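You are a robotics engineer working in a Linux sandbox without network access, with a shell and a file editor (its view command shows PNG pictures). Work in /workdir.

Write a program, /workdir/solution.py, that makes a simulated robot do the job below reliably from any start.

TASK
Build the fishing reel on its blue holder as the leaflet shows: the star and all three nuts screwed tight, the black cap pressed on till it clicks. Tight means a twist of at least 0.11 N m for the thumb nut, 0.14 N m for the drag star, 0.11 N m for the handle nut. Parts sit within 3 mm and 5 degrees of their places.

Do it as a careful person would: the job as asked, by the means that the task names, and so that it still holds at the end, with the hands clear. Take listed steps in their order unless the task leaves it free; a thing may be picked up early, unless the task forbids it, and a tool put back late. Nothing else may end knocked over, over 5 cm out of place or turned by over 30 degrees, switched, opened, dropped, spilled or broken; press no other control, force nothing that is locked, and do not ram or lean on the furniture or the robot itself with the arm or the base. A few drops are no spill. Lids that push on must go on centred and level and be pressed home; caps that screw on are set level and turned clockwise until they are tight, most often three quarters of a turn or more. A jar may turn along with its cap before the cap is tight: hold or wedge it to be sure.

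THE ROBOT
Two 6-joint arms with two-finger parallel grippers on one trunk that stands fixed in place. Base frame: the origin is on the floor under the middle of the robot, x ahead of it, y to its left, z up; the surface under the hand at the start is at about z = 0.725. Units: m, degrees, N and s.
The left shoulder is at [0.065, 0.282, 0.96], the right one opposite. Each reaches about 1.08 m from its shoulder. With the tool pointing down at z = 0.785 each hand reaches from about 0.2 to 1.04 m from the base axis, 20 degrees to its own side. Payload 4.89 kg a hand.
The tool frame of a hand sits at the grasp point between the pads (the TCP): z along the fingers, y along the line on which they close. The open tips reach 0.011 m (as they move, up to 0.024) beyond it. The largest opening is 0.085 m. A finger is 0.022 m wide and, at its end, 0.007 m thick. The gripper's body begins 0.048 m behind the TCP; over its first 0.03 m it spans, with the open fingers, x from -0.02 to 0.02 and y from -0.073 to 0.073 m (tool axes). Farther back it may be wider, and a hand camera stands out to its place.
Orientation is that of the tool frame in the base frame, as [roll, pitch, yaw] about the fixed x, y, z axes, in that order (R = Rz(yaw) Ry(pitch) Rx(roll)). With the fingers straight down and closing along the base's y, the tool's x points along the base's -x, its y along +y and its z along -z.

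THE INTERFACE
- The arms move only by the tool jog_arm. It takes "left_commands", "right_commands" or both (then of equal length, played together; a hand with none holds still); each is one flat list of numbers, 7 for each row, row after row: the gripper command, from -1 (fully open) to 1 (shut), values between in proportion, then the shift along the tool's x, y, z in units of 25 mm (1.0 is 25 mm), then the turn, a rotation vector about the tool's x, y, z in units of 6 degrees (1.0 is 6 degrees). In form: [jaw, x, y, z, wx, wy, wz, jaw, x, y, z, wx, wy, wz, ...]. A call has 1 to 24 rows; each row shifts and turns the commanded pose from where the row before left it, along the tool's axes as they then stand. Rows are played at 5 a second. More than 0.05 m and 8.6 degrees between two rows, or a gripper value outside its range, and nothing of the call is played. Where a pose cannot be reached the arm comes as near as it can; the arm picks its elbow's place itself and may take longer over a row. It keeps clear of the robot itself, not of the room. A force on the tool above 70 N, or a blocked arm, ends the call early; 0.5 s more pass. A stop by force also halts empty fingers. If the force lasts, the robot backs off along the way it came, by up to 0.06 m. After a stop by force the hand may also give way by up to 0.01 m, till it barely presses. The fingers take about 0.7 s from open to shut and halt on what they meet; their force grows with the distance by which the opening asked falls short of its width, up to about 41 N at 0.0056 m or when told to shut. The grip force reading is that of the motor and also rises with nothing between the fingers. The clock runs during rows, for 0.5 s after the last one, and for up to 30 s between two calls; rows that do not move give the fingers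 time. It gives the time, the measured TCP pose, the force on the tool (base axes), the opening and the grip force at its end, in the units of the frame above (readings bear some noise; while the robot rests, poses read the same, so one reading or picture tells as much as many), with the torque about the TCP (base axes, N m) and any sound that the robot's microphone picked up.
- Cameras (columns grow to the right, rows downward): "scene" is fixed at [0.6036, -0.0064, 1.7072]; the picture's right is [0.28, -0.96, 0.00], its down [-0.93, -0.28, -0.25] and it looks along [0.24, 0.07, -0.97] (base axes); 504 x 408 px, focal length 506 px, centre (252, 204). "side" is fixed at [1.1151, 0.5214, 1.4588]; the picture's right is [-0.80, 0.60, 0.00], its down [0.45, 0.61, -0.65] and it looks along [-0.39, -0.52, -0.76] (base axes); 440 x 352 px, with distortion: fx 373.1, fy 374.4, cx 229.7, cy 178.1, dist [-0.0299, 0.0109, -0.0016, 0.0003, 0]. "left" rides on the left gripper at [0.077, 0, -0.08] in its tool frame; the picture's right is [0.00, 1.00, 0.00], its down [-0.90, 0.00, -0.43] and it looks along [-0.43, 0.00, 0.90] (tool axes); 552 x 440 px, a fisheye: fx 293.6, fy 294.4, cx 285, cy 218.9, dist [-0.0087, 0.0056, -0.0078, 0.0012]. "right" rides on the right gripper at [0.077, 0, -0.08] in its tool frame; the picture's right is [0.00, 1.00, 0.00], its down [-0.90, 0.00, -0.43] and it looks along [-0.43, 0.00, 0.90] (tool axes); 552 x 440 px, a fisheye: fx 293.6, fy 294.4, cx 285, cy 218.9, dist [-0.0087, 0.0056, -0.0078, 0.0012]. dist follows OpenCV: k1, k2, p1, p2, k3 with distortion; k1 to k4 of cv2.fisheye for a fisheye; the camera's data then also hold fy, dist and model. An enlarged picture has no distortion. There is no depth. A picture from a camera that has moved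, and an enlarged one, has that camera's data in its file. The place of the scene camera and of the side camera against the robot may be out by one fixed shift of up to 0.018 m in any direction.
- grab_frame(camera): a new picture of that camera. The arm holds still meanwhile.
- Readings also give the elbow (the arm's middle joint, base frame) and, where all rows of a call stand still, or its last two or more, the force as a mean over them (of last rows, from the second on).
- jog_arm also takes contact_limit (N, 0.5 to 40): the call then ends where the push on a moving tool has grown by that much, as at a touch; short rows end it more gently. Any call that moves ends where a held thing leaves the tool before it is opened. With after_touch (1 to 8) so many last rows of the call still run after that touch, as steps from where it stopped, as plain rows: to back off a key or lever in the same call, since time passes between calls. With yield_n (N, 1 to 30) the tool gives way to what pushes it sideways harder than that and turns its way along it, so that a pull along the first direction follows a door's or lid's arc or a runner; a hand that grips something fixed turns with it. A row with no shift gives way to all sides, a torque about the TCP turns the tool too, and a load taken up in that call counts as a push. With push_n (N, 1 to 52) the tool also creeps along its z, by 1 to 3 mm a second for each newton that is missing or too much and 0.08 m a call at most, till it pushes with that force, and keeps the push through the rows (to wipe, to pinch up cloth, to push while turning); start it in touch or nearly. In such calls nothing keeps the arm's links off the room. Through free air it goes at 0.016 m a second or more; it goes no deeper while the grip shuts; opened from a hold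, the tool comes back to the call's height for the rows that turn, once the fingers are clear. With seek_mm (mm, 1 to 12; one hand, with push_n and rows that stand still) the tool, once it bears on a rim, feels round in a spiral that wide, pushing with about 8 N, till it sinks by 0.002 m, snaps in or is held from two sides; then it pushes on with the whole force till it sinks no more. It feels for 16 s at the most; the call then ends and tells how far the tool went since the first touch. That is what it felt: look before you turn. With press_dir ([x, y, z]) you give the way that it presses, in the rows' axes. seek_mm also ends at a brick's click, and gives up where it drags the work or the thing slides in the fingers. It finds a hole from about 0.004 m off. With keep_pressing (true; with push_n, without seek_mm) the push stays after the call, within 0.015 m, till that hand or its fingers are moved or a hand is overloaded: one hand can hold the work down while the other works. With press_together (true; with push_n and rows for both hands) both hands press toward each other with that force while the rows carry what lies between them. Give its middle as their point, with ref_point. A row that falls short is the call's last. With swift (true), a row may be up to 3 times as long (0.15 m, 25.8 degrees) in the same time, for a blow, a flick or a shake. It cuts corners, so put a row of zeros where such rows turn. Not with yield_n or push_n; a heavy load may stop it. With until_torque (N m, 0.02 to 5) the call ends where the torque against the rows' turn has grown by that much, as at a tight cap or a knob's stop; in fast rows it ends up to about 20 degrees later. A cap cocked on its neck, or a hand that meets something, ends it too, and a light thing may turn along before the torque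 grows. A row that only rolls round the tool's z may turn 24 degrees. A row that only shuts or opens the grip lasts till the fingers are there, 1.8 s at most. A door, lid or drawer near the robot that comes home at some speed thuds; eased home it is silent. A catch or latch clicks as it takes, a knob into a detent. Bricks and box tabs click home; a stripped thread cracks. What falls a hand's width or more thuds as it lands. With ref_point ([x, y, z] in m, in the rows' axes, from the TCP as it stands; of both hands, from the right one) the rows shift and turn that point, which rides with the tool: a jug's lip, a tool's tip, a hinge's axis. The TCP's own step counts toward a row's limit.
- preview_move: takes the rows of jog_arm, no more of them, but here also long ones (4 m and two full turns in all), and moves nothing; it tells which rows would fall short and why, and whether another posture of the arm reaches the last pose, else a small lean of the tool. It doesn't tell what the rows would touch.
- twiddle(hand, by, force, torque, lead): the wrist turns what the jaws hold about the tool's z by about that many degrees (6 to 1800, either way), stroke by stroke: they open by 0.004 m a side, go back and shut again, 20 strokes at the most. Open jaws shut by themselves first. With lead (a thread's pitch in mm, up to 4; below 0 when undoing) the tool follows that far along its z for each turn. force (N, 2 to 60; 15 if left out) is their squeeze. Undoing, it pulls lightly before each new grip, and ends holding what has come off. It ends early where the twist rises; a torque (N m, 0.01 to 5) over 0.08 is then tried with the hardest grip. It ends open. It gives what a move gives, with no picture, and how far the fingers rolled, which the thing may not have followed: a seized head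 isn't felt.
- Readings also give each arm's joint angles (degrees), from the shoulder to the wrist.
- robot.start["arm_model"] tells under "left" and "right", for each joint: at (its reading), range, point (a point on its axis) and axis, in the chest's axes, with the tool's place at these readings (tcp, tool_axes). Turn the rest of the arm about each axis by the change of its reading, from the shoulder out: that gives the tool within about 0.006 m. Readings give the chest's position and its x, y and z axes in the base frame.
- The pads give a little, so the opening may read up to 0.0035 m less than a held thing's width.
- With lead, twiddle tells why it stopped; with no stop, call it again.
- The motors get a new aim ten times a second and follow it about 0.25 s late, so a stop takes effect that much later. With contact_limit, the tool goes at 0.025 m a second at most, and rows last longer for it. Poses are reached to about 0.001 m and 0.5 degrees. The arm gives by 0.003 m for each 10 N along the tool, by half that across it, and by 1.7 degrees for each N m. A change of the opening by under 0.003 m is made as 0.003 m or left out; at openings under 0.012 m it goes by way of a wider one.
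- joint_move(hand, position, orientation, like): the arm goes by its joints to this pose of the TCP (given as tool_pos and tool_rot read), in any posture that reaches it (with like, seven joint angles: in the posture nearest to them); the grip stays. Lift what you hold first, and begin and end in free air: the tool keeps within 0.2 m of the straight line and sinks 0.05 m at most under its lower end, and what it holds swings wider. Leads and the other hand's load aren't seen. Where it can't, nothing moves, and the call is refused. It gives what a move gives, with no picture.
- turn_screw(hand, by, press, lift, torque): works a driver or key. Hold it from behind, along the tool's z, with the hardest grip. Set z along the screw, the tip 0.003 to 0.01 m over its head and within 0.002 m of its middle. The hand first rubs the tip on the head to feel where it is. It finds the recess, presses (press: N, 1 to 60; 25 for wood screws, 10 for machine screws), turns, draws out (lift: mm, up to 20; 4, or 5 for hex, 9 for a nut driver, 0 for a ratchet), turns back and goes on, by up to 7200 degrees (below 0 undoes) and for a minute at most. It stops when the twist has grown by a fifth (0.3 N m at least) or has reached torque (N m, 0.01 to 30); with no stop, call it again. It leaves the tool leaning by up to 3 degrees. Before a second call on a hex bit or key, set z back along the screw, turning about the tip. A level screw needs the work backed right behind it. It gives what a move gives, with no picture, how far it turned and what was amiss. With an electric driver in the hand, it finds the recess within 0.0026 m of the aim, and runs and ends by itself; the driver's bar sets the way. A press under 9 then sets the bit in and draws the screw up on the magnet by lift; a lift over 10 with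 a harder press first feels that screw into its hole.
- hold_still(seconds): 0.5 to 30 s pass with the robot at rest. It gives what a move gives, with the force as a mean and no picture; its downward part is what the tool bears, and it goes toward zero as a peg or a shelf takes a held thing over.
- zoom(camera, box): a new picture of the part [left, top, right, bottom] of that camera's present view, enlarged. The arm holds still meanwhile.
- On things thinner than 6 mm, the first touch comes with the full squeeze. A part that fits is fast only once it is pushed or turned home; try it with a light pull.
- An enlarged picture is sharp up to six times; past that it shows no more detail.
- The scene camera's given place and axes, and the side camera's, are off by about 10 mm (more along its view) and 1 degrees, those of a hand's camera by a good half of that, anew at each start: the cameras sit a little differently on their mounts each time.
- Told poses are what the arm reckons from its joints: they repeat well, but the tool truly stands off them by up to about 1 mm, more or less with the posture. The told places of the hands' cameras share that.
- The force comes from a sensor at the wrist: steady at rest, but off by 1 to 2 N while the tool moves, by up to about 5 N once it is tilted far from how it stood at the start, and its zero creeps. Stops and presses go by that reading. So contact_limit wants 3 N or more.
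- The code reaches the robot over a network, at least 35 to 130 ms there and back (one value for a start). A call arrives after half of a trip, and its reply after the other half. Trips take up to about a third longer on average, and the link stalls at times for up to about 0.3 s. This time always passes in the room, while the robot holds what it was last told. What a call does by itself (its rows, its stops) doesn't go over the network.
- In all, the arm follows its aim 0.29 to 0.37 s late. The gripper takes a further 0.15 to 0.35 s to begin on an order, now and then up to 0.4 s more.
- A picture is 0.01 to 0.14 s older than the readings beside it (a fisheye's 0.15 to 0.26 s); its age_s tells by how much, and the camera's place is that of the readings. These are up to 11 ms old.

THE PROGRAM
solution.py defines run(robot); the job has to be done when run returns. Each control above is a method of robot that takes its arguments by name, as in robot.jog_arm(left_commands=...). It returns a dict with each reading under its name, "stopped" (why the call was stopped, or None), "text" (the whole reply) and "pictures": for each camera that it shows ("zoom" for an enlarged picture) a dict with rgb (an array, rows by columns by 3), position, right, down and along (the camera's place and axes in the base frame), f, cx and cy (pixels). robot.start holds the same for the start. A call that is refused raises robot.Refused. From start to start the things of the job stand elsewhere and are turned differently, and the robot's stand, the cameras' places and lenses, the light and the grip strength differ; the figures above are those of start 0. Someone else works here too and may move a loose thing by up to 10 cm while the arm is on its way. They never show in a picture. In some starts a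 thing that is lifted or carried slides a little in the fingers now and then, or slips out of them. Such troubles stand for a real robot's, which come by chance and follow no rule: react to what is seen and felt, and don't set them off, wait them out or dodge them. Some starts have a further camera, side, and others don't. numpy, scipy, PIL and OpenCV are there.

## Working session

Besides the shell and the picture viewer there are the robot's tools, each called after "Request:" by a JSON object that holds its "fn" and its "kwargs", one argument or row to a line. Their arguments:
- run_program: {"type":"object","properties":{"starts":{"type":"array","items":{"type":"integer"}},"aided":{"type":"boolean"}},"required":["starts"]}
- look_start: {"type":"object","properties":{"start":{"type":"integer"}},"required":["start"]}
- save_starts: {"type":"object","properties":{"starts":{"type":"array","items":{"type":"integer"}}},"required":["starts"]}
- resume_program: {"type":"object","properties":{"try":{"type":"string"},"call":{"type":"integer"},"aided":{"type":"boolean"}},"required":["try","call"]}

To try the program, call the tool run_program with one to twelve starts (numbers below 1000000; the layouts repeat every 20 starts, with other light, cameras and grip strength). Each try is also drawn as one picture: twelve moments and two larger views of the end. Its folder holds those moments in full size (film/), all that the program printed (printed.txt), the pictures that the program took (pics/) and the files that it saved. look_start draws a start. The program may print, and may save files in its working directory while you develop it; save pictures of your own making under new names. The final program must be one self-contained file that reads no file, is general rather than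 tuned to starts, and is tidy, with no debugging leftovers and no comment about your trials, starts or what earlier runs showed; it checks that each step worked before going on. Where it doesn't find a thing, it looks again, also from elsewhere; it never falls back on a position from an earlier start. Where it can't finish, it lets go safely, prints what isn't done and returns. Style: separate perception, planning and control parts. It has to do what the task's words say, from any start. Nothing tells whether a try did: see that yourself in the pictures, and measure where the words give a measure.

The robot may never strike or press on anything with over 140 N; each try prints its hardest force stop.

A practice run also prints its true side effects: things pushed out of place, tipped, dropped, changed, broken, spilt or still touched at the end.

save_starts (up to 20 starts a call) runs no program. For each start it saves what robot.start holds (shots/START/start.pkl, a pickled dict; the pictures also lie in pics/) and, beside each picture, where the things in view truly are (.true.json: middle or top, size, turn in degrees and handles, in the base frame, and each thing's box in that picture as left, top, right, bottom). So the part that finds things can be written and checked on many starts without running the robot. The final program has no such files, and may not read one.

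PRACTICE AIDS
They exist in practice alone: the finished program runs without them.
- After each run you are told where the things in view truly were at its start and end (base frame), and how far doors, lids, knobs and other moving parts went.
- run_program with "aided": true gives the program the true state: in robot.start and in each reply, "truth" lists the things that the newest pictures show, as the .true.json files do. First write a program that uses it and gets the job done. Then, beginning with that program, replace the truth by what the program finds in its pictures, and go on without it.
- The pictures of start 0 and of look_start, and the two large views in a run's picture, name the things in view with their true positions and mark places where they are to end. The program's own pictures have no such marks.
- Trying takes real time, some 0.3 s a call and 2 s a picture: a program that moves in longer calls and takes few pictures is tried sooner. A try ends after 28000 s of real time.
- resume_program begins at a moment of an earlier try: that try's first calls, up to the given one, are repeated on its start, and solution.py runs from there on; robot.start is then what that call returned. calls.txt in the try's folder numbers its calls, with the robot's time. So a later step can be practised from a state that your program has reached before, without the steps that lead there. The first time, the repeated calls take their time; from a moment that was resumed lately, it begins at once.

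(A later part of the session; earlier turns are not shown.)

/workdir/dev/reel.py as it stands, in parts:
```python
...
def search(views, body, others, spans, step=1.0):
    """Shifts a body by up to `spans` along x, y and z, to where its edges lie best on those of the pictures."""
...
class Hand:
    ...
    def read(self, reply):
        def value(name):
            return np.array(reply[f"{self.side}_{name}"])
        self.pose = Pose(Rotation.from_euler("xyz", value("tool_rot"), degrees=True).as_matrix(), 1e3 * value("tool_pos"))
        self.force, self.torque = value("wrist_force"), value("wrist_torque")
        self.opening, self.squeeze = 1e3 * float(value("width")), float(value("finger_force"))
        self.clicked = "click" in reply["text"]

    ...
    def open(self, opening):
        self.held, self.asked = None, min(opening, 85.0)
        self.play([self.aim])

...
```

```bash
cd /workdir/runs; grep -A5 '^axis' 016_start20/log.txt | cut -c1-200; grep -h 'track' 016_*/log.txt | awk '{print}' | sed -e 's/views\[[0-9, ]*\]//' | sort | cut -c6-140 | head -120
```

```text
axis 0
[[-1.2 -1.2 -0.4 -0.5 -0.5 -0.5  0.7  0.7 -0.3 -0.4 -0.4 -0.4 -0.4 -1.2 -1.2 -1.2 -1.2 -2.5 -2.4 -2.4 -1.5 -1.5 -1.5 -1.5]
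 [-0.7 -0.7 -0.8 -0.7 -0.7 -0.7 -0.5 -0.5 -0.6 -0.6 -0.6 -0.6 -0.6 -0.7 -0.7 -0.7 -0.7 -0.6 -0.6 -0.6 -0.7 -0.7 -0.7 -0.7]
 [-0.4 -0.4 -0.5 -0.3 -0.4 -0.4 -0.4 -0.2 -0.2 -0.3 -0.3 -0.3 -0.2 -0.3 -0.4 -0.4 -0.3 -0.3 -0.3 -0.4 -0.2 -0.1 -0.1 -0.1]
 [ 0.2  0.2  0.2  0.2  0.2  0.2  0.2  0.2  0.2  0.2  0.2  0.2  0.2  0.2  0.2  0.2  0.2  0.2  0.2  0.2  0.2  0.2  0.2  0.2]
 [-0.2 -0.2 -0.2 -0.2 -0.2 -0.2 -0.2 -0.2 -0.2 -0.2 -0.2 -0.2 -0.2 -0.2 -0.2 -0.2 -0.2 -0.2 -0.2 -0.2 -0.2 -0.2 -0.2 -0.2]]
--
axis 1
[[-1.5 -1.5 -1.4 -1.5 -1.4 -1.5 -1.4 -1.4 -1.4 -1.5 -1.4 -1.4 -1.2 -1.2 -1.2 -1.2 -1.5 -1.5 -1.5 -1.5 -1.5 -1.5 -1.6 -1.6]
 [-0.7 -0.7 -0.3  0.3  0.3  0.3  0.3  0.3  0.3  0.3  0.3  0.3 -0.6 -0.6 -0.6 -0.6 -1.8 -1.7 -1.7 -1.7 -1.7 -1.7 -0.6 -0.7]
 [-0.1 -0.1  0.  -0.4 -0.3 -0.3 -0.3 -0.3 -0.3 -0.3 -0.3 -0.3 -0.2 -0.2 -0.2 -0.2 -0.2 -0.2 -0.2 -0.2 -0.2 -0.2 -0.1 -0.1]
 [ 0.2  0.2  0.2  0.2  0.2  0.2  0.2  0.2  0.2  0.2  0.2  0.2  0.2  0.2  0.2  0.2  0.2  0.2  0.2  0.2  0.2  0.2  0.2  0.2]
 [-0.2 -0.2 -0.2 -0.2 -0.2 -0.2 -0.2 -0.2 -0.2 -0.2 -0.2 -0.2 -0.2 -0.2 -0.2 -0.2 -0.2 -0.2 -0.2 -0.2 -0.2 -0.2 -0.2 -0.2]]
--
axis 2
[[-1.6 -1.6 -1.5 -1.5 -1.5 -1.5 -1.5 -1.5 -1.5 -1.5 -1.5 -1.5 -1.5 -1.5 -1.5 -1.5 -1.5 -1.6 -1.6 -1.6 -1.6 -1.6 -1.5 -1.4]
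 [-0.7 -0.7 -0.6 -0.6 -0.6 -0.6 -0.6 -0.6 -0.6 -0.6 -0.6 -0.6 -0.5 -0.6 -0.6 -0.6 -0.6 -0.5 -0.6 -0.6 -0.6 -0.5 -0.5 -0.5]
 [-0.1 -0.1  1.   1.   1.   1.   1.   1.   1.   1.   1.   1.  -0.2 -0.2 -0.2 -0.2 -0.2 -1.4 -1.4 -1.4 -1.4 -1.4 -0.3 -0.4]
 [ 0.2  0.2  0.2  0.2  0.2  0.2  0.2  0.2  0.2  0.2  0.2  0.2  0.2  0.2  0.2  0.2  0.2  0.2  0.2  0.2  0.2  0.2  0.2  0.2]
 [-0.2 -0.2 -0.2 -0.2 -0.2 -0.2 -0.2 -0.2 -0.2 -0.2 -0.2 -0.2 -0.2 -0.2 -0.2 -0.2 -0.2 -0.2 -0.2 -0.2 -0.2 -0.2 -0.2 -0.2]]
--
axis 3
[[-1.4 -1.4 -1.4 -1.4 -1.4 -1.4 -1.4 -1.4 -1.4 -1.4 -1.4 -1.4 -1.5 -1.4 -1.4 -1.4 -1.5 -1.4 -1.4 -1.4 -1.4 -1.4 -1.4 -1.4]
 [-0.5 -0.4 -0.6 -0.5 -0.5 -0.6 -0.6 -0.5 -0.5 -0.5 -0.5 -0.6 -0.4 -0.4 -0.4 -0.5 -0.3 -0.3 -0.3 -0.4 -0.3 -0.3 -0.4 -0.4]
 [-0.4 -0.3 -0.3 -0.3 -0.3 -0.3 -0.3 -0.3 -0.3 -0.3 -0.3 -0.3 -0.3 -0.3 -0.3 -0.3 -0.4 -0.3 -0.3 -0.3 -0.3 -0.3 -0.3 -0.3]
 [ 0.2  0.2  0.6  0.7  0.7  0.7  0.7  0.7  0.7  0.7  0.7  0.7  0.2  0.2  0.2  0.2 -0.4 -0.3 -0.3 -0.3 -0.3 -0.3  0.2  0.2]
 [-0.2 -0.2 -0.2 -0.2 -0.2 -0.2 -0.2 -0.2 -0.2 -0.2 -0.2 -0.2 -0.2 -0.2 -0.2 -0.2 -0.1 -0.2 -0.2 -0.2 -0.2 -0.2 -0.2 -0.2]]
--
axis 4
[[-1.5 -1.4 -1.4 -1.3 -1.4 -1.4 -1.4 -1.4 -1.4 -1.4 -1.4 -1.4 -1.5 -1.5 -1.5 -1.5 -1.6 -1.6 -1.6 -1.6 -1.6 -1.6 -1.6 -1.5]
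 [-0.4 -0.4 -0.4 -0.4 -0.4 -0.4 -0.4 -0.4 -0.4 -0.4 -0.4 -0.4 -0.4 -0.4 -0.4 -0.4 -0.4 -0.4 -0.4 -0.4 -0.4 -0.4 -0.4 -0.4]
 [-0.3 -0.3 -0.3 -0.4 -0.3 -0.3 -0.3 -0.3 -0.3 -0.3 -0.3 -0.3 -0.2 -0.3 -0.3 -0.3 -0.2 -0.3 -0.3 -0.3 -0.3 -0.3 -0.3 -0.3]
 [ 0.2  0.2  0.2  0.2  0.2  0.2  0.2  0.2  0.2  0.2  0.2  0.2  0.2  0.2  0.2  0.2  0.1  0.1  0.1  0.1  0.1  0.1  0.2  0.2]
 [-0.2 -0.2 -0.2  0.4  0.4  0.4  0.4  0.4  0.4  0.4  0.4  0.4 -0.2 -0.2 -0.2 -0.2 -0.7 -0.7 -0.7 -0.7 -0.7 -0.7 -0.2 -0.2]]
track cap  s=0.67 at [ 898.71 -351.84  736.07] yaw -30.0 tilt 0.0 moved [-0.29 -0.84 -0.93] 0.0 cpu 0.2
track cap  s=0.69 at [ 769.16 -300.97  736.67] yaw 2.2 tilt 0.1 moved [ 0.16  0.03 -0.33] 0.2 cpu 0.2
track cap  s=0.72 at [ 894.18 -251.46  735.88] yaw 167.0 tilt 0.1 moved [ 0.18  0.54 -1.12] 0.1 cpu 0.2
track cap  s=0.73 at [ 900.09 -209.09  736.6 ] yaw -113.0 tilt 0.0 moved [ 0.09 -0.09 -0.4 ] 0.0 cpu 0.2
track cap  s=0.74 at [ 866.21 -197.85  736.56] yaw 33.8 tilt 0.1 moved [ 0.21  0.15 -0.44] 0.2 cpu 0.2
track cap  s=0.76 at [ 712.9  -205.18  736.36] yaw 7.1 tilt 0.1 moved [-0.1  -0.18 -0.64] 0.1 cpu 0.2
track cap  s=0.77 at [ 866.46 -341.45  736.18] yaw 127.0 tilt 0.0 moved [ 0.46 -0.45 -0.82] 0.0 cpu 0.2
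track cap  s=0.78 at [ 722.39 -329.18  736.19] yaw -65.9 tilt 0.1 moved [ 0.39 -0.18 -0.81] 0.1 cpu 0.2
track cap  s=0.79 at [ 838.35 -209.04  736.46] yaw -143.6 tilt 0.0 moved [ 0.35 -0.04 -0.54] 0.4 cpu 0.2
track cap  s=0.81 at [ 779.59 -211.99  735.5 ] yaw 100.0 tilt 0.0 moved [-0.41  0.01 -1.5 ] 0.0 cpu 0.2
track carbon washer  s=0.65 at [679.99 208.07 744.75] yaw 0.2 tilt 0.2 moved [-0.01  0.07 -0.25] 0.3 cpu 0.2
track carbon washer  s=0.71 at [679.9  108.09 745.32] yaw 0.1 tilt 0.2 moved [-0.1   0.09  0.32] 0.2 cpu 0.2
track carbon washer  s=0.72 at [779.42 108.63 744.76] yaw 0.3 tilt 0.3 moved [-0.58  0.63 -0.24] 0.4 cpu 0.2
track carbon washer  s=0.74 at [679.68 208.22 743.71] yaw 0.2 tilt 0.2 moved [-0.32  0.22 -1.29] 0.3 cpu 0.2
track carbon washer  s=0.74 at [680.46 208.1  745.88] yaw 0.3 tilt 0.2 moved [0.46 0.1  0.88] 0.3 cpu 0.2
track carbon washer  s=0.75 at [679.65 158.1  745.48] yaw 0.2 tilt 0.2 moved [-0.35  0.1   0.48] 0.3 cpu 0.2
track carbon washer  s=0.76 at [729.89 158.48 745.01] yaw 0.2 tilt 0.2 moved [-0.11  0.48  0.01] 0.3 cpu 0.2
track carbon washer  s=0.77 at [779.64 158.   745.44] yaw 0.2 tilt 0.2 moved [-0.36 -0.    0.44] 0.3 cpu 0.2
track carbon washer  s=0.78 at [729.7  257.8  744.95] yaw 0.1 tilt 0.2 moved [-0.3  -0.2  -0.05] 0.2 cpu 0.2
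track carbon washer  s=0.82 at [779.77 258.06 745.01] yaw 0.1 tilt 0.2 moved [-0.23  0.06  0.01] 0.2 cpu 0.2
track cover  s=0.27 at [ 967.12 -320.1   731.88] yaw -6.0 tilt 9.0 moved [-3.19 -1.58  7.88] 9.0 cpu 0.2
track cover  s=0.73 at [ 864.99 -165.23  736.56] yaw -115.7 tilt 0.1 moved [-0.15  0.3  -0.44] 0.3 cpu 0.2
track cover  s=0.75 at [ 838.32 -155.05  736.94] yaw 177.8 tilt 0.0 moved [ 0.44  0.45 -0.06] 0.2 cpu 0.2
track cover  s=0.75 at [ 848.01 -128.21  736.61] yaw -0.1 tilt 0.0 moved [ 0.01 -0.71 -0.39] 0.1 cpu 0.2
track cover  s=0.78 at [ 847.99 -228.85  736.54] yaw 0.1 tilt 0.0 moved [-0.01 -1.35 -0.46] 0.1 cpu 0.2
track cover  s=0.80 at [ 948.32 -227.68  736.83] yaw -0.0 tilt 0.1 moved [ 0.32 -0.18 -0.17] 0.1 cpu 0.2
track cover  s=0.82 at [ 859.47 -244.33  736.67] yaw -119.3 tilt 0.0 moved [ 0.44 -0.58 -0.33] 0.7 cpu 0.2
track cover  s=0.84 at [ 971.73 -185.38  736.97] yaw 31.4 tilt 0.1 moved [ 0.58 -0.35 -0.03] 0.6 cpu 0.2
track cover  s=0.84 at [948.17 -78.21 736.79] yaw 0.1 tilt 0.1 moved [ 0.17 -0.71 -0.21] 0.1 cpu 0.2
track cover  s=0.85 at [927.04 -69.82 735.99] yaw -162.9 tilt 0.1 moved [ 0.02  0.52 -1.01] 0.1 cpu 0.2
track crank  s=0.29 at [ 777.28 -427.27  729.73] yaw 155.7 tilt 4.1 moved [0.28 1.73 7.73] 4.1 cpu 0.1
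track crank  s=0.35 at [ 804.37 -388.64  728.63] yaw -10.4 tilt 8.9 moved [3.37 0.36 5.63] 8.9 cpu 0.2
track crank  s=0.58 at [ 871.03 -288.01  737.02] yaw 150.6 tilt 0.1 moved [ 0.03 -0.01  0.02] 0.4 cpu 0.2
track crank  s=0.61 at [ 906.72 -408.03  736.86] yaw -121.5 tilt 0.2 moved [ 0.72 -0.03 -0.14] 0.6 cpu 0.1
track crank  s=0.62 at [1003.13 -224.99  737.14] yaw -79.2 tilt 0.1 moved [0.13 0.01 0.14] 0.2 cpu 0.2
track crank  s=0.63 at [ 875.01 -292.31  736.5 ] yaw 103.7 tilt 0.0 moved [ 0.01 -0.31 -0.5 ] 0.3 cpu 0.2
track crank  s=0.64 at [ 794.23 -307.26  736.72] yaw 76.5 tilt 0.1 moved [ 0.23  0.74 -0.28] 0.5 cpu 0.2
track crank  s=0.65 at [ 883.92 -246.1   736.1 ] yaw -118.3 tilt 0.3 moved [-0.08 -0.1  -0.9 ] 0.4 cpu 0.1
track crank  s=0.65 at [ 950.52 -330.25  737.19] yaw -22.5 tilt 0.1 moved [ 0.52 -1.25  0.19] 0.5 cpu 0.2
track crank  s=0.66 at [ 815.85 -352.31  736.99] yaw 179.0 tilt 0.1 moved [-0.15 -0.31 -0.01] 0.1 cpu 0.1
track gear  s=0.73 at [760.66 255.   741.11] yaw -0.1 tilt 0.0 moved [ 0.66 -0.   -0.89] 0.1 cpu 0.1
track gear  s=0.81 at [760.38 254.99 742.34] yaw 0.1 tilt 0.0 moved [ 0.38 -0.01  0.34] 0.1 cpu 0.1
track gear  s=0.81 at [859.74 204.69 741.7 ] yaw 0.3 tilt 0.0 moved [-0.26 -0.31 -0.3 ] 0.3 cpu 0.1
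track gear  s=0.82 at [810.04 205.32 741.6 ] yaw 0.4 tilt 0.1 moved [ 0.04  0.32 -0.4 ] 0.4 cpu 0.1
track gear  s=0.84 at [759.73 205.06 741.71] yaw 0.1 tilt 0.1 moved [-0.27  0.06 -0.29] 0.1 cpu 0.2
track gear  s=0.84 at [760.1  155.07 741.8 ] yaw 0.5 tilt 0.0 moved [ 0.1   0.07 -0.2 ] 0.5 cpu 0.1
track gear  s=0.84 at [859.93 305.29 740.96] yaw -0.1 tilt 0.0 moved [-0.07  0.29 -1.04] 0.1 cpu 0.1
track gear  s=0.85 at [759.92 255.41 740.71] yaw -0.3 tilt 0.0 moved [-0.08  0.41 -1.29] 0.3 cpu 0.1
track gear  s=0.85 at [809.98 304.9  741.41] yaw 0.0 tilt 0.0 moved [-0.02 -0.1  -0.59] 0.1 cpu 0.1
track gear  s=0.87 at [859.42 155.42 741.31] yaw 0.1 tilt 0.0 moved [-0.58  0.42 -0.69] 0.1 cpu 0.1
track pinion  s=0.74 at [863.52  27.31 737.67] yaw 34.9 tilt 0.0 moved [0.52 0.31 0.67] 0.1 cpu 0.1
track pinion  s=0.75 at [759.39  86.76 736.4 ] yaw -85.7 tilt 0.0 moved [ 0.39 -0.24 -0.6 ] 0.3 cpu 0.1
track pinion  s=0.77 at [813.24  34.33 736.39] yaw -15.1 tilt 0.0 moved [ 0.24  0.33 -0.61] 0.1 cpu 0.1
track pinion  s=0.81 at [ 773.9  -195.4   736.29] yaw 2.1 tilt 0.0 moved [-0.1   0.6  -0.71] 0.1 cpu 0.1
track pinion  s=0.81 at [890.77 163.06 736.91] yaw 133.9 tilt 0.0 moved [-0.23  0.06 -0.09] 0.1 cpu 0.1
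track pinion  s=0.82 at [764.88  59.89 736.73] yaw 169.8 tilt 0.0 moved [-0.12 -0.11 -0.27] 0.2 cpu 0.1
track pinion  s=0.82 at [805.76  -5.15 736.84] yaw 96.9 tilt 0.0 moved [-0.24 -0.15 -0.16] 0.1 cpu 0.1
track pinion  s=0.82 at [881.23 -60.7  735.53] yaw -141.0 tilt 0.0 moved [ 0.23  0.3  -1.47] 0.1 cpu 0.1
track plate  s=0.72 at [850.03 144.89 747.52] yaw -0.1 tilt 0.2 moved [0.03 0.39 0.52] 0.2 cpu 0.2
track plate  s=0.76 at [850.67 245.05 746.4 ] yaw 0.1 tilt 0.1 moved [ 0.67  0.55 -0.6 ] 0.1 cpu 0.2
track plate  s=0.80 at [900.25 195.01 746.7 ] yaw -0.3 tilt 0.1 moved [ 0.25  0.51 -0.3 ] 0.3 cpu 0.2
track plate  s=0.82 at [850.38 245.11 748.  ] yaw 0.3 tilt 0.1 moved [ 0.38 -0.39  1.  ] 0.3 cpu 0.2
track plate  s=0.82 at [949.92 194.87 747.64] yaw -0.5 tilt 0.1 moved [-0.08 -0.63  0.64] 0.5 cpu 0.2
track plate  s=0.84 at [850.14 195.09 746.86] yaw 0.0 tilt 0.0 moved [ 0.14  0.59 -0.14] 0.0 cpu 0.2
track plate  s=0.84 at [900.07 294.92 746.66] yaw -0.5 tilt 0.0 moved [ 0.07  0.42 -0.34] 0.5 cpu 0.2
track plate  s=0.84 at [949.59 145.74 746.89] yaw -0.0 tilt 0.0 moved [-0.41  1.24 -0.11] 0.0 cpu 0.2
track plate  s=0.85 at [849.89 245.26 745.85] yaw -0.0 tilt 0.0 moved [-0.11  0.76 -1.15] 0.0 cpu 0.2
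track plate  s=0.86 at [950.22 294.89 746.56] yaw -0.2 tilt 0.0 moved [ 0.22  0.39 -0.44] 0.2 cpu 0.2
track ratchet  s=0.72 at [759.94  80.05 742.26] yaw 0.3 tilt 0.1 moved [-0.06  0.05  0.26] 0.3 cpu 0.2
track ratchet  s=0.75 at [859.8  230.13 741.84] yaw 0.1 tilt 0.1 moved [-0.2   0.13 -0.16] 0.1 cpu 0.1
track ratchet  s=0.77 at [760.15 180.08 741.51] yaw 0.0 tilt 0.1 moved [ 0.15  0.08 -0.49] 0.1 cpu 0.2
track ratchet  s=0.79 at [759.86 130.04 741.86] yaw 0.1 tilt 0.1 moved [-0.14  0.04 -0.14] 0.1 cpu 0.2
track ratchet  s=0.80 at [810.02 130.26 741.6 ] yaw -0.0 tilt 0.1 moved [ 0.02  0.26 -0.4 ] 0.1 cpu 0.2
track ratchet  s=0.80 at [859.78 129.74 741.85] yaw 0.0 tilt 0.1 moved [-0.22 -0.26 -0.15] 0.1 cpu 0.1
track ratchet  s=0.81 at [809.89 229.89 741.43] yaw -0.1 tilt 0.1 moved [-0.11 -0.11 -0.57] 0.1 cpu 0.2
track ratchet  s=0.81 at [859.55  80.56 741.49] yaw 0.0 tilt 0.0 moved [-0.45  0.56 -0.51] 0.1 cpu 0.1
track ratchet  s=0.82 at [760.4  179.97 742.54] yaw 0.1 tilt 0.1 moved [ 0.4  -0.03  0.54] 0.1 cpu 0.2
track ratchet  s=0.84 at [760.09 180.25 740.28] yaw 0.1 tilt 0.0 moved [ 0.09  0.25 -1.72] 0.1 cpu 0.2
track sleeve  s=0.72 at [695.33 -15.01 736.67] yaw 121.0 tilt 0.0 moved [ 0.33 -0.01 -0.33] 0.0 cpu 0.2
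track sleeve  s=0.75 at [838.48  74.22 737.29] yaw -20.1 tilt 0.1 moved [0.48 0.22 0.29] 0.1 cpu 0.2
track sleeve  s=0.80 at [866.06  -0.82 735.87] yaw 143.0 tilt 0.1 moved [ 0.06  0.18 -1.13] 0.1 cpu 0.2
track sleeve  s=0.81 at [ 731.38 -151.8   736.14] yaw 109.1 tilt 0.0 moved [ 0.38  0.2  -0.86] 0.1 cpu 0.2
track sleeve  s=0.81 at [802.75  44.9  736.12] yaw -133.0 tilt 0.1 moved [-0.25 -0.1  -0.88] 0.1 cpu 0.2
track sleeve  s=0.82 at [769.9  186.07 736.4 ] yaw 8.8 tilt 0.0 moved [-0.1   0.07 -0.6 ] 0.2 cpu 0.2
track sleeve  s=0.83 at [ 807.82 -137.91  736.94] yaw -175.0 tilt 0.1 moved [-0.18  0.09 -0.06] 0.1 cpu 0.2
track sleeve  s=0.84 at [ 849.34 -134.    736.67] yaw 56.0 tilt 0.1 moved [-0.66  0.   -0.33] 0.1 cpu 0.2
track sleeve  s=0.85 at [678.19 -79.99 737.03] yaw 0.1 tilt 0.0 moved [0.19 0.01 0.03] 0.1 cpu 0.2
track spool  s=0.71 at [855.39 124.84 736.56] yaw 0.1 tilt 0.2 moved [ 0.39 -0.16 -0.44] 0.2 cpu 0.2
track spool  s=0.74 at [855.27 125.25 737.53] yaw -0.1 tilt 0.2 moved [0.27 0.25 0.53] 0.2 cpu 0.2
track spool  s=0.75 at [905.29  75.26 736.37] yaw -0.1 tilt 0.1 moved [ 0.29  0.26 -0.63] 0.1 cpu 0.2
track spool  s=0.77 at [930.67  49.72 736.92] yaw 85.6 tilt 0.0 moved [-0.33 -0.28 -0.08] 0.4 cpu 0.2
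track spool  s=0.77 at [954.8   25.82 736.47] yaw 0.2 tilt 0.1 moved [-0.2   0.82 -0.53] 0.3 cpu 0.2
track spool  s=0.79 at [775.1   14.97 737.  ] yaw -169.8 tilt 0.1 moved [ 0.1  -0.03  0.  ] 0.2 cpu 0.2
track spool  s=0.79 at [855.15 125.39 735.57] yaw 0.1 tilt 0.2 moved [ 0.15  0.39 -1.43] 0.2 cpu 0.2
track spool  s=0.79 at [954.99 175.1  736.82] yaw 0.4 tilt 0.1 moved [-0.01  0.1  -0.18] 0.4 cpu 0.2
track spool  s=0.81 at [844.05  82.08 736.84] yaw -0.4 tilt 0.1 moved [ 0.05  0.08 -0.16] 0.4 cpu 0.3
track spool  s=0.81 at [893.93 155.92 736.5 ] yaw 85.3 tilt 0.1 moved [-0.07 -0.08 -0.5 ] 0.3 cpu 0.2
track star  s=0.64 at [ 759.94 -205.15  740.7 ] yaw -0.1 tilt 0.0 moved [-0.06 -0.15 -0.3 ] 0.1 cpu 0.2
track star  s=0.66 at [ 759.66 -305.75  740.17] yaw 0.1 tilt 0.0 moved [-0.34 -0.75 -0.83] 0.1 cpu 0.2
track star  s=0.69 at [ 759.99 -204.5   740.22] yaw -0.0 tilt 0.0 moved [-0.01  0.5  -0.78] 0.0 cpu 0.2
track star  s=0.70 at [ 809.95 -255.05  740.46] yaw 0.1 tilt 0.0 moved [-0.05 -0.05 -0.54] 0.1 cpu 0.2
track star  s=0.70 at [ 860.29 -304.58  740.88] yaw 0.0 tilt 0.0 moved [ 0.29  0.42 -0.12] 0.0 cpu 0.2
track star  s=0.71 at [ 760.21 -255.26  740.41] yaw 0.4 tilt 0.0 moved [ 0.21 -0.26 -0.59] 0.4 cpu 0.2
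track star  s=0.72 at [ 759.78 -205.23  740.68] yaw -0.2 tilt 0.0 moved [-0.22 -0.23 -0.32] 0.2 cpu 0.2
track star  s=0.72 at [ 860.29 -255.47  740.39] yaw -0.4 tilt 0.0 moved [ 0.29 -0.47 -0.61] 0.4 cpu 0.2
track star  s=0.73 at [ 859.85 -155.06  740.61] yaw 0.1 tilt 0.0 moved [-0.15 -0.06 -0.39] 0.1 cpu 0.2
track star  s=0.74 at [ 809.69 -154.75  739.74] yaw -0.1 tilt 0.0 moved [-0.31  0.25 -1.26] 0.1 cpu 0.2
track steel washer  s=0.79 at [680.33 145.92 744.73] yaw -0.1 tilt 0.0 moved [ 0.33 -0.08 -0.27] 0.1 cpu 0.2
track steel washer  s=0.84 at [680.37 145.93 743.15] yaw -0.0 tilt 0.1 moved [ 0.37 -0.07 -1.85] 0.1 cpu 0.2
track steel washer  s=0.86 at [679.97  95.99 744.92] yaw -0.1 tilt 0.0 moved [-0.03 -0.01 -0.08] 0.1 cpu 0.2
track steel washer  s=0.87 at [680.18  45.98 745.25] yaw -0.1 tilt 0.0 moved [ 0.18 -0.02  0.25] 0.1 cpu 0.2
track steel washer  s=0.87 at [680.48 146.08 745.65] yaw -0.1 tilt 0.0 moved [0.48 0.08 0.65] 0.1 cpu 0.2
track steel washer  s=0.87 at [730.21 195.85 744.48] yaw -0.1 tilt 0.0 moved [ 0.21 -0.15 -0.52] 0.1 cpu 0.2
track steel washer  s=0.87 at [730.29  96.1  744.51] yaw -0.1 tilt 0.0 moved [ 0.29  0.1  -0.49] 0.1 cpu 0.2
track steel washer  s=0.87 at [779.54  95.84 745.22] yaw -0.0 tilt 0.0 moved [-0.46 -0.16  0.22] 0.1 cpu 0.2
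track steel washer  s=0.88 at [779.75  46.25 744.52] yaw -0.1 tilt 0.0 moved [-0.25  0.25 -0.48] 0.2 cpu 0.2
track steel washer  s=0.88 at [779.75 195.98 744.96] yaw -0.1 tilt 0.0 moved [-0.25 -0.02 -0.04] 0.1 cpu 0.2
track thumb nut  s=0.62 at [856.27  61.99 736.46] yaw 128.0 tilt 0.0 moved [ 1.27 -0.01 -0.54] 0.1 cpu 0.2
track thumb nut  s=0.67 at [723.04 112.97 737.5 ] yaw -78.0 tilt 0.1 moved [ 0.04 -0.03  0.5 ] 0.1 cpu 0.2
track thumb nut  s=0.68 at [839.18 132.04 736.79] yaw -91.1 tilt 0.0 moved [ 0.18  0.04 -0.21] 0.1 cpu 0.2
```

```bash
cd /workdir/runs; cat > /workdir/tmp/a.py <<'E'
import glob,re,numpy as np
np.set_printoptions(suppress=True,precision=1,linewidth=200)
k=np.cumsum([1]*7+[-1]*12+[1]*5)
for ax in range(5):
    print('axis',ax); print('      ',' '.join(f'{v*(0.25 if ax<3 else .12):5.2f}' for v in k))
    for f in sorted(glob.glob('016_*/log.txt'))[:6]:
        t=open(f).read(); m=re.search(rf'axis {ax}\n(\[\[.*?\]\])',t,re.S)
        if not m: continue
        a=np.array([[float(x) for x in l.strip(' []').split()] for l in m.group(1).split('\n')])
        print(f[9:12],'  ',' '.join(f'{v:5.1f}' for v in a[ax]), ' other ptp',np.ptp(np.delete(a,ax,0),axis=1))
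E
python3 /workdir/tmp/a.py
```

```text
axis 0
        0.25  0.50  0.75  1.00  1.25  1.50  1.75  1.50  1.25  1.00  0.75  0.50  0.25  0.00 -0.25 -0.50 -0.75 -1.00 -1.25 -1.00 -0.75 -0.50 -0.25  0.00
126      0.3   1.4   1.2   1.2   1.2   2.1   2.1   2.1   2.1   2.1   1.3   1.3   1.3   1.3   1.3   0.2   0.3   0.0  -0.1  -0.1  -0.1  -0.1  -0.1   0.9  other ptp [1.  0.5 0.  0.1]
20/     -1.2  -1.2  -0.4  -0.5  -0.5  -0.5   0.7   0.7  -0.3  -0.4  -0.4  -0.4  -0.4  -1.2  -1.2  -1.2  -1.2  -2.5  -2.4  -2.4  -1.5  -1.5  -1.5  -1.5  other ptp [0.3 0.4 0.  0. ]
21/     -0.5  -0.5  -0.5   0.6   0.6   0.6   0.6   0.6   0.6   0.6   0.6  -0.3  -0.3  -0.3  -0.3  -0.3  -1.6  -1.5  -1.5  -1.5  -1.5  -1.5  -0.5  -0.4  other ptp [0.2 0.2 0.  0. ]
23/      0.6   0.6   0.6   1.0   0.9   0.9   2.2   1.8   1.8   1.8   0.9   0.9   0.9   0.1   0.1   0.1   0.1   0.1  -0.8  -0.7  -0.7  -0.7  -0.1  -0.1  other ptp [0.9 0.4 0.1 0.1]
25/      0.5   1.3   1.3   1.3   1.3   1.3   2.6   2.5   1.5   1.5   1.5   1.5   1.5   0.5   0.5   0.5   0.5  -0.8  -0.8  -0.8  -0.8   0.3   0.3   0.3  other ptp [0.4 0.4 0.  0. ]
27/     -1.4  -1.4  -1.4  -0.2  -0.2  -0.3  -0.3  -0.2  -0.2  -0.2  -0.2  -0.2  -0.2  -1.3  -1.3  -1.3  -1.3  -1.3  -2.9  -2.9  -1.3  -1.5  -1.5  -1.5  other ptp [0.6 0.3 0.  0.1]
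axis 1
        0.25  0.50  0.75  1.00  1.25  1.50  1.75  1.50  1.25  1.00  0.75  0.50  0.25  0.00 -0.25 -0.50 -0.75 -1.00 -1.25 -1.00 -0.75 -0.50 -0.25  0.00
126     -0.2   0.4   0.3   1.2   1.2   1.2   2.1   2.0   2.0   1.0   1.1   1.1   0.5  -0.4   0.0   0.0  -0.1  -1.1  -1.0  -1.0  -1.0   0.1  -0.1  -0.1  other ptp [1.2 0.4 0.  0. ]
20/     -0.7  -0.7  -0.3   0.3   0.3   0.3   0.3   0.3   0.3   0.3   0.3   0.3  -0.6  -0.6  -0.6  -0.6  -1.8  -1.7  -1.7  -1.7  -1.7  -1.7  -0.6  -0.7  other ptp [0.4 0.4 0.  0. ]
21/      0.0   0.0   1.1   1.0   1.0   1.0   1.7   1.7   0.8   0.9   0.9   0.9  -0.3   0.0   0.0  -0.8  -0.5  -0.5  -0.5  -0.5  -0.5  -0.5  -0.5  -0.5  other ptp [0.3 0.3 0.  0. ]
23/      0.8   0.8   0.7   0.7   0.7   1.7   1.6   1.6   1.6   1.6   1.6   0.5   0.5   0.7   0.7   0.7  -0.5  -0.4  -0.9  -0.6  -0.6  -0.6  -0.6   0.3  other ptp [1.1 0.4 0.1 0.1]
25/      0.8   0.7   0.7   1.6   1.5   1.5   1.5   1.5   1.5   1.6   1.5   0.6   0.6   0.6   0.6  -0.4  -0.4  -0.4  -0.4  -0.4  -0.4  -0.4  -0.4   0.7  other ptp [0.4 0.3 0.  0. ]
27/      0.0   0.0   0.7   0.6   0.7   1.5   1.4   1.5   1.5   0.6   0.7   0.7   0.2   0.1   0.1  -0.7  -0.6  -0.6  -0.7  -0.6  -0.6  -0.6  -0.6  -0.6  other ptp [0.8 0.2 0.  0.1]
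axis 2
        0.25  0.50  0.75  1.00  1.25  1.50  1.75  1.50  1.25  1.00  0.75  0.50  0.25  0.00 -0.25 -0.50 -0.75 -1.00 -1.25 -1.00 -0.75 -0.50 -0.25  0.00
126      0.1   0.1   1.2   1.2   1.2   1.2   1.2   1.2   1.2   1.2   1.2   1.2  -0.1  -0.1   0.0  -0.1  -0.1  -0.9  -1.0  -1.0  -1.0  -0.1  -0.1  -0.1  other ptp [0.4 0.3 0.  0. ]
20/     -0.1  -0.1   1.0   1.0   1.0   1.0   1.0   1.0   1.0   1.0   1.0   1.0  -0.2  -0.2  -0.2  -0.2  -0.2  -1.4  -1.4  -1.4  -1.4  -1.4  -0.3  -0.4  other ptp [0.2 0.2 0.  0. ]
21/      0.6   0.6   0.6   1.7   1.6   1.6   1.6   1.6   1.6   1.6   1.6   1.6   0.3   0.4   0.3   0.4   0.3  -0.5  -0.4  -0.5  -0.4   0.5   0.1   0.1  other ptp [0.2 1.  0.  0. ]
23/     -0.8  -0.8   0.2   0.2   0.2   0.2   0.2   0.2   0.2   0.2   0.2   0.2  -0.7  -0.7  -0.7  -0.7  -0.7  -1.9  -1.9  -1.9  -1.9  -0.8  -0.8  -0.8  other ptp [0.3 0.3 0.  0. ]
25/     -0.2  -0.2   0.7   0.6   0.6   0.6   0.6   0.6   0.6   0.6   0.6   0.6  -0.4  -0.4  -0.4  -0.4  -0.4  -1.1  -1.1  -1.1  -1.1  -0.3  -0.3  -0.3  other ptp [0.3 0.3 0.  0. ]
27/     -1.0  -1.0  -0.1  -0.3  -0.2  -0.2   0.5   0.4   0.5  -0.3  -0.2  -0.2  -0.2  -0.2  -1.3  -1.2  -1.2  -1.2  -2.2  -1.3  -1.3  -1.3  -1.3  -1.3  other ptp [0.4 0.7 0.  0.1]
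axis 3
        0.12  0.24  0.36  0.48  0.60  0.72  0.84  0.72  0.60  0.48  0.36  0.24  0.12  0.00 -0.12 -0.24 -0.36 -0.48 -0.60 -0.48 -0.36 -0.24 -0.12  0.00
126      0.1   0.1   0.1   0.8   0.8   0.8   0.8   0.8   0.8   0.8   0.8   0.1   0.1   0.1   0.1   0.1  -0.3  -0.3  -0.3  -0.3  -0.3  -0.3  -0.3   0.1  other ptp [0.2 0.4 0.1 0.2]
20/      0.2   0.2   0.6   0.7   0.7   0.7   0.7   0.7   0.7   0.7   0.7   0.7   0.2   0.2   0.2   0.2  -0.4  -0.3  -0.3  -0.3  -0.3  -0.3   0.2   0.2  other ptp [0.1 0.3 0.1 0.1]
21/      0.3   0.3   0.3   0.3   0.8   0.8   0.8   0.8   0.8   0.8   0.3   0.3   0.3   0.3   0.3  -0.2  -0.2  -0.2  -0.2  -0.2  -0.2  -0.2  -0.2  -0.2  other ptp [0.2 0.4 0.  0.1]
23/      0.0   0.0   0.0   0.0   0.5   0.4   0.4   0.4   0.4   0.4   0.4   0.4  -0.1   0.0   0.0   0.0  -0.5  -0.7  -0.7  -0.7  -0.7  -0.7  -0.2  -0.2  other ptp [0.3 0.4 0.3 0.3]
25/      0.1   0.1   0.1   0.4   0.6   0.6   0.6   0.6   0.6   0.6   0.6   0.1   0.1   0.1   0.1  -0.4  -0.4  -0.4  -0.4  -0.4  -0.4  -0.4  -0.4   0.2  other ptp [0.  0.3 0.1 0.1]
27/     -0.2   0.2   0.2   0.2   0.2   0.2   0.9   0.9   0.3   0.4   0.4   0.4  -0.0  -0.0  -0.0  -0.3  -0.3  -0.7  -0.7  -0.7  -0.7  -0.7  -0.3  -0.3  other ptp [0.2 0.7 0.3 0.5]
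axis 4
        0.12  0.24  0.36  0.48  0.60  0.72  0.84  0.72  0.60  0.48  0.36  0.24  0.12  0.00 -0.12 -0.24 -0.36 -0.48 -0.60 -0.48 -0.36 -0.24 -0.12  0.00
126      0.0   0.0   0.5   0.5   0.7   0.7   0.7   0.7   0.7   0.7   0.7   0.7   0.0   0.0   0.0   0.0   0.0   0.0  -0.5  -0.4  -0.4   0.0   0.0   0.0  other ptp [0.2 0.2 0.1 0.6]
20/     -0.2  -0.2  -0.2   0.4   0.4   0.4   0.4   0.4   0.4   0.4   0.4   0.4  -0.2  -0.2  -0.2  -0.2  -0.7  -0.7  -0.7  -0.7  -0.7  -0.7  -0.2  -0.2  other ptp [0.3 0.  0.2 0.1]
21/     -0.2  -0.2  -0.2   0.4   0.4   0.4   0.4   0.4   0.4   0.4   0.4  -0.1  -0.1  -0.1  -0.1  -0.1  -0.6  -0.6  -0.6  -0.6  -0.6  -0.6  -0.6  -0.1  other ptp [0.3 0.1 0.2 0.5]
23/     -0.2  -0.2   0.2   0.2   0.2   0.2   0.5   0.5   0.5   0.5   0.2   0.2   0.2  -0.2  -0.2  -0.2  -0.2  -0.8  -0.7  -0.7  -0.7  -0.7  -0.2  -0.2  other ptp [0.3 0.2 0.4 0.6]
25/      0.0   0.0   0.0   0.5   0.5   0.5   0.5   0.5   0.5   0.5   0.5   0.0   0.0   0.0   0.0  -0.5  -0.5  -0.5  -0.5  -0.5  -0.5  -0.5  -0.5   0.1  other ptp [0.3 0.  0.3 0.1]
27/      0.2   0.2   0.2   0.2   0.5   0.5   0.9   0.9   0.9   0.5   0.5   0.2   0.1   0.1  -0.2  -0.2  -0.2  -0.2  -0.2  -0.2  -0.2  -0.2  -0.2  -0.2  other ptp [0.2 0.1 0.2 0.4]
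```

```bash
cd /workdir/runs; cat > /workdir/tmp/a.py <<'E'
import glob,re,numpy as np
np.set_printoptions(suppress=True,precision=2,linewidth=200)
for f in sorted(glob.glob('016_*/log.txt'))[:5]:
    t=open(f).read(); L=re.findall(r' ([lr]) jog(\d+) p\[(.*?)\] r\[(.*?)\]',t)
    P=np.array([[float(x) for x in l[2].split()] for l in L]); R=np.array([[float(x) for x in l[3].split()] for l in L]); n=len(P)-121
    s=np.array([l[0]=='r' for l in L])
    for nm,sel in (('moves l',(np.arange(len(P))<n)&~s),('moves r',(np.arange(len(P))<n)&s),('steps',np.arange(len(P))>=n)):
        print(f[9:12],nm,sel.sum(),np.abs(np.exp(2j*np.pi*P[sel]).mean(0)),np.abs(np.exp(2j*np.pi*R[sel]/0.5).mean(0)))
E
python3 /workdir/tmp/a.py; grep -n jog 016_start126/log.txt | tail -122 | head -50 | cut -c1-90; sed -n 1,12p 016_start126/calls.txt | cut -c1-200
```

```text
126 moves l 45 [0.29 0.03 0.4 ] [0.27 0.33 0.27]
126 moves r 36 [0.14 0.25 0.25] [0.05 0.13 0.18]
126 steps 121 [0.33 0.49 0.39] [0.72 0.66 1.  ]
20/ moves l 47 [0.21 0.2  0.09] [0.28 0.12 0.09]
20/ moves r 40 [0.02 0.15 0.33] [0.24 0.37 0.17]
20/ steps 121 [0.8  0.7  0.78] [0.77 0.81 1.  ]
21/ moves l 49 [0.03 0.17 0.07] [0.31 0.3  0.29]
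21/ moves r 38 [0.25 0.21 0.29] [0.23 0.25 0.15]
21/ steps 121 [0.81 0.37 0.1 ] [0.84 0.84 1.  ]
23/ moves l 43 [0.2  0.37 0.4 ] [0.2  0.27 0.4 ]
23/ moves r 40 [0.07 0.12 0.19] [0.15 0.3  0.23]
23/ steps 121 [0.42 0.51 0.76] [0.57 0.7  1.  ]
25/ moves l 47 [0.16 0.11 0.18] [0.37 0.27 0.12]
25/ moves r 41 [0.09 0.26 0.06] [0.22 0.21 0.08]
25/ steps 121 [0.81 0.82 0.78] [0.76 0.73 0.99]
166: 136 t187 +2s r jog10 p[760.1 -205.6 780.2] r[180.0 0.2 -179.8] F[1.1 0.8 0.6] T[-0.12
169: 138 t190 +2s r jog9 p[740.4 -60.2 930.4] r[179.9 0.0 -160.3] F[0.5 0.3 -0.4] T[-0.03 
170: 139 t191 +1s r jog1 p[740.3 -60.1 930.4] r[179.9 0.0 -160.3] F[0.4 0.4 -0.3] T[-0.04 
171: 140 t192 +1s r jog1 p[741.4 -59.8 930.1] r[179.9 0.0 -160.3] F[0.5 0.4 0.4] T[-0.05 0
172: 141 t193 +1s r jog1 p[741.2 -59.7 930.3] r[179.9 0.0 -160.3] F[0.4 0.5 0.2] T[-0.06 0
173: 142 t194 +1s r jog1 p[741.2 -59.7 930.3] r[179.9 0.0 -160.3] F[0.5 0.2 0.5] T[-0.03 0
174: 143 t195 +1s r jog1 p[741.2 -59.7 930.2] r[179.9 0.0 -160.3] F[0.7 0.4 0.3] T[-0.04 0
175: 144 t196 +1s r jog1 p[742.1 -60.2 930.6] r[179.9 0.0 -160.3] F[0.3 0.2 0.4] T[-0.03 0
176: 145 t197 +1s r jog1 p[742.1 -60.2 930.6] r[179.9 0.0 -160.3] F[0.2 0.2 0.4] T[-0.02 0
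177: 146 t198 +1s r jog1 p[742.1 -60.2 930.6] r[179.9 0.0 -160.3] F[0.0 0.3 0.5] T[-0.04 -
178: 147 t198 +1s r jog1 p[742.1 -60.2 930.6] r[179.9 0.0 -160.3] F[0.0 0.4 0.5] T[-0.04 -
179: 148 t199 +1s r jog1 p[742.1 -60.2 930.6] r[179.9 0.0 -160.3] F[0.0 0.1 0.8] T[-0.02 0
180: 149 t200 +1s r jog1 p[741.3 -59.9 930.3] r[179.9 0.0 -160.3] F[0.3 0.5 0.9] T[-0.07 0
181: 150 t201 +1s r jog1 p[741.3 -59.9 930.3] r[179.9 0.0 -160.3] F[0.5 0.6 0.7] T[-0.09 0
182: 151 t202 +1s r jog1 p[741.3 -59.9 930.3] r[179.9 0.0 -160.3] F[0.4 0.4 0.6] T[-0.05 0
183: 152 t203 +1s r jog1 p[741.3 -59.9 930.3] r[179.9 0.0 -160.3] F[0.7 0.5 0.9] T[-0.07 0
184: 153 t204 +1s r jog1 p[741.3 -59.9 930.3] r[179.9 0.0 -160.3] F[0.4 0.6 0.6] T[-0.08 0
185: 154 t205 +1s r jog1 p[740.2 -59.3 930.5] r[179.9 0.0 -160.3] F[0.9 0.2 0.3] T[-0.02 0
186: 155 t206 +1s r jog1 p[740.3 -59.3 930.5] r[179.9 0.0 -160.3] F[1.0 0.3 0.4] T[-0.03 0
187: 156 t207 +1s r jog1 p[740.0 -60.0 930.6] r[179.9 0.1 -160.3] F[1.0 0.9 0.3] T[-0.12 0
188: 157 t208 +1s r jog1 p[739.9 -59.8 930.4] r[179.9 0.0 -160.3] F[1.0 0.5 0.1] T[-0.06 0
189: 158 t209 +1s r jog1 p[739.9 -59.8 930.4] r[179.9 0.0 -160.3] F[1.0 0.8 0.2] T[-0.11 0
190: 159 t210 +1s r jog1 p[739.9 -59.8 930.4] r[179.9 0.0 -160.3] F[0.8 0.8 0.2] T[-0.11 0
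191: 160 t210 +1s r jog1 p[739.9 -59.8 930.4] r[179.9 0.0 -160.3] F[1.0 0.4 0.2] T[-0.05 0
192: 161 t212 +1s r jog1 p[739.9 -59.8 930.4] r[179.9 0.0 -160.3] F[1.0 0.5 0.3] T[-0.06 0
193: 162 t212 +1s r jog1 p[740.9 -60.3 930.2] r[179.9 0.0 -160.3] F[0.9 0.6 0.3] T[-0.07 0
200: 163 t213 +1s r jog1 p[740.9 -60.2 930.3] r[179.9 0.0 -160.3] F[0.8 0.8 0.3] T[-0.11 0
201: 164 t214 +5s r jog1 p[741.3 -59.6 930.3] r[179.9 0.0 -160.3] F[0.6 0.8 0.3] T[-0.11 0
202: 165 t215 +1s r jog1 p[741.3 -59.7 930.3] r[179.9 0.0 -160.3] F[0.7 0.9 0.1] T[-0.12 0
203: 166 t216 +1s r jog1 p[740.2 -58.8 930.3] r[179.9 0.0 -160.3] F[0.3 0.5 -0.1] T[-0.06 
204: 167 t217 +1s r jog1 p[740.2 -58.8 930.3] r[179.9 0.0 -160.3] F[0.1 0.5 0.0] T[-0.07 0
205: 168 t218 +1s r jog1 p[740.2 -58.8 930.3] r[179.9 0.0 -160.3] F[0.5 0.3 -0.2] T[-0.04 
206: 169 t219 +1s r jog1 p[740.9 -57.9 930.2] r[179.9 0.0 -160.3] F[0.4 0.2 -0.2] T[-0.03 
207: 170 t220 +1s r jog1 p[740.9 -58.0 930.1] r[179.9 0.0 -160.3] F[0.2 -0.1 -0.5] T[0.01 
208: 171 t221 +1s r jog1 p[741.0 -58.0 930.2] r[179.9 0.0 -160.3] F[0.1 0.0 -0.2] T[0.01 0
209: 172 t222 +1s r jog1 p[740.5 -59.0 930.2] r[179.9 0.0 -160.3] F[0.5 0.6 -0.1] T[-0.08 
210: 173 t223 +1s r jog1 p[740.5 -58.9 930.2] r[179.9 0.0 -160.3] F[0.7 0.3 -0.2] T[-0.04 
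211: 174 t224 +1s r jog1 p[740.5 -58.9 930.2] r[179.9 0.0 -160.3] F[0.6 0.2 -0.3] T[-0.02 
212: 175 t224 +1s r jog1 p[741.2 -59.5 930.3] r[179.9 0.0 -160.3] F[0.8 0.5 0.0] T[-0.07 0
213: 176 t225 +1s r jog1 p[740.7 -60.4 930.2] r[179.9 0.0 -160.3] F[1.1 0.9 0.0] T[-0.12 0
214: 177 t226 +1s r jog1 p[740.8 -60.0 930.1] r[179.9 0.0 -160.3] F[1.4 0.9 0.0] T[-0.11 0
215: 178 t227 +1s r jog1 p[740.8 -60.0 930.1] r[179.9 0.0 -160.3] F[1.3 0.9 0.0] T[-0.12 0
216: 179 t228 +1s r jog1 p[740.8 -60.1 930.1] r[179.9 0.0 -160.3] F[1.4 0.6 0.0] T[-0.07 0
217: 180 t229 +1s r jog1 p[740.1 -61.1 930.3] r[179.9 0.0 -160.3] F[1.4 0.8 -0.5] T[-0.1 0
218: 181 t230 +1s r jog1 p[740.1 -61.0 930.3] r[179.9 0.0 -160.3] F[1.3 1.0 -0.7] T[-0.12 
219: 182 t231 +1s r jog1 p[740.1 -61.0 930.3] r[179.9 0.0 -160.3] F[1.2 1.0 -0.6] T[-0.12 
220: 183 t232 +1s r jog1 p[740.1 -61.0 930.3] r[179.9 0.0 -160.3] F[1.1 0.8 -0.6] T[-0.09 
221: 184 t233 +1s r jog1 p[740.8 -59.9 929.9] r[179.9 0.0 -160.3] F[0.9 0.6 0.1] T[-0.08 0
222: 185 t234 +1s r jog1 p[740.9 -60.1 930.1] r[179.9 0.0 -160.3] F[0.9 0.5 0.1] T[-0.06 0
223: 186 t235 +1s r jog1 p[740.9 -60.1 930.1] r[179.9 0.0 -160.3] F[0.8 0.9 0.1] T[-0.12 0
1 2.6 s jog_arm
2 5.6 s jog_arm
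3 5.7 s zoom
4 5.8 s zoom
5 5.9 s zoom
6 5.9 s zoom
7 6.0 s zoom
8 6.1 s zoom
9 6.2 s zoom
10 6.3 s zoom
11 6.4 s zoom
12 6.5 s zoom
```

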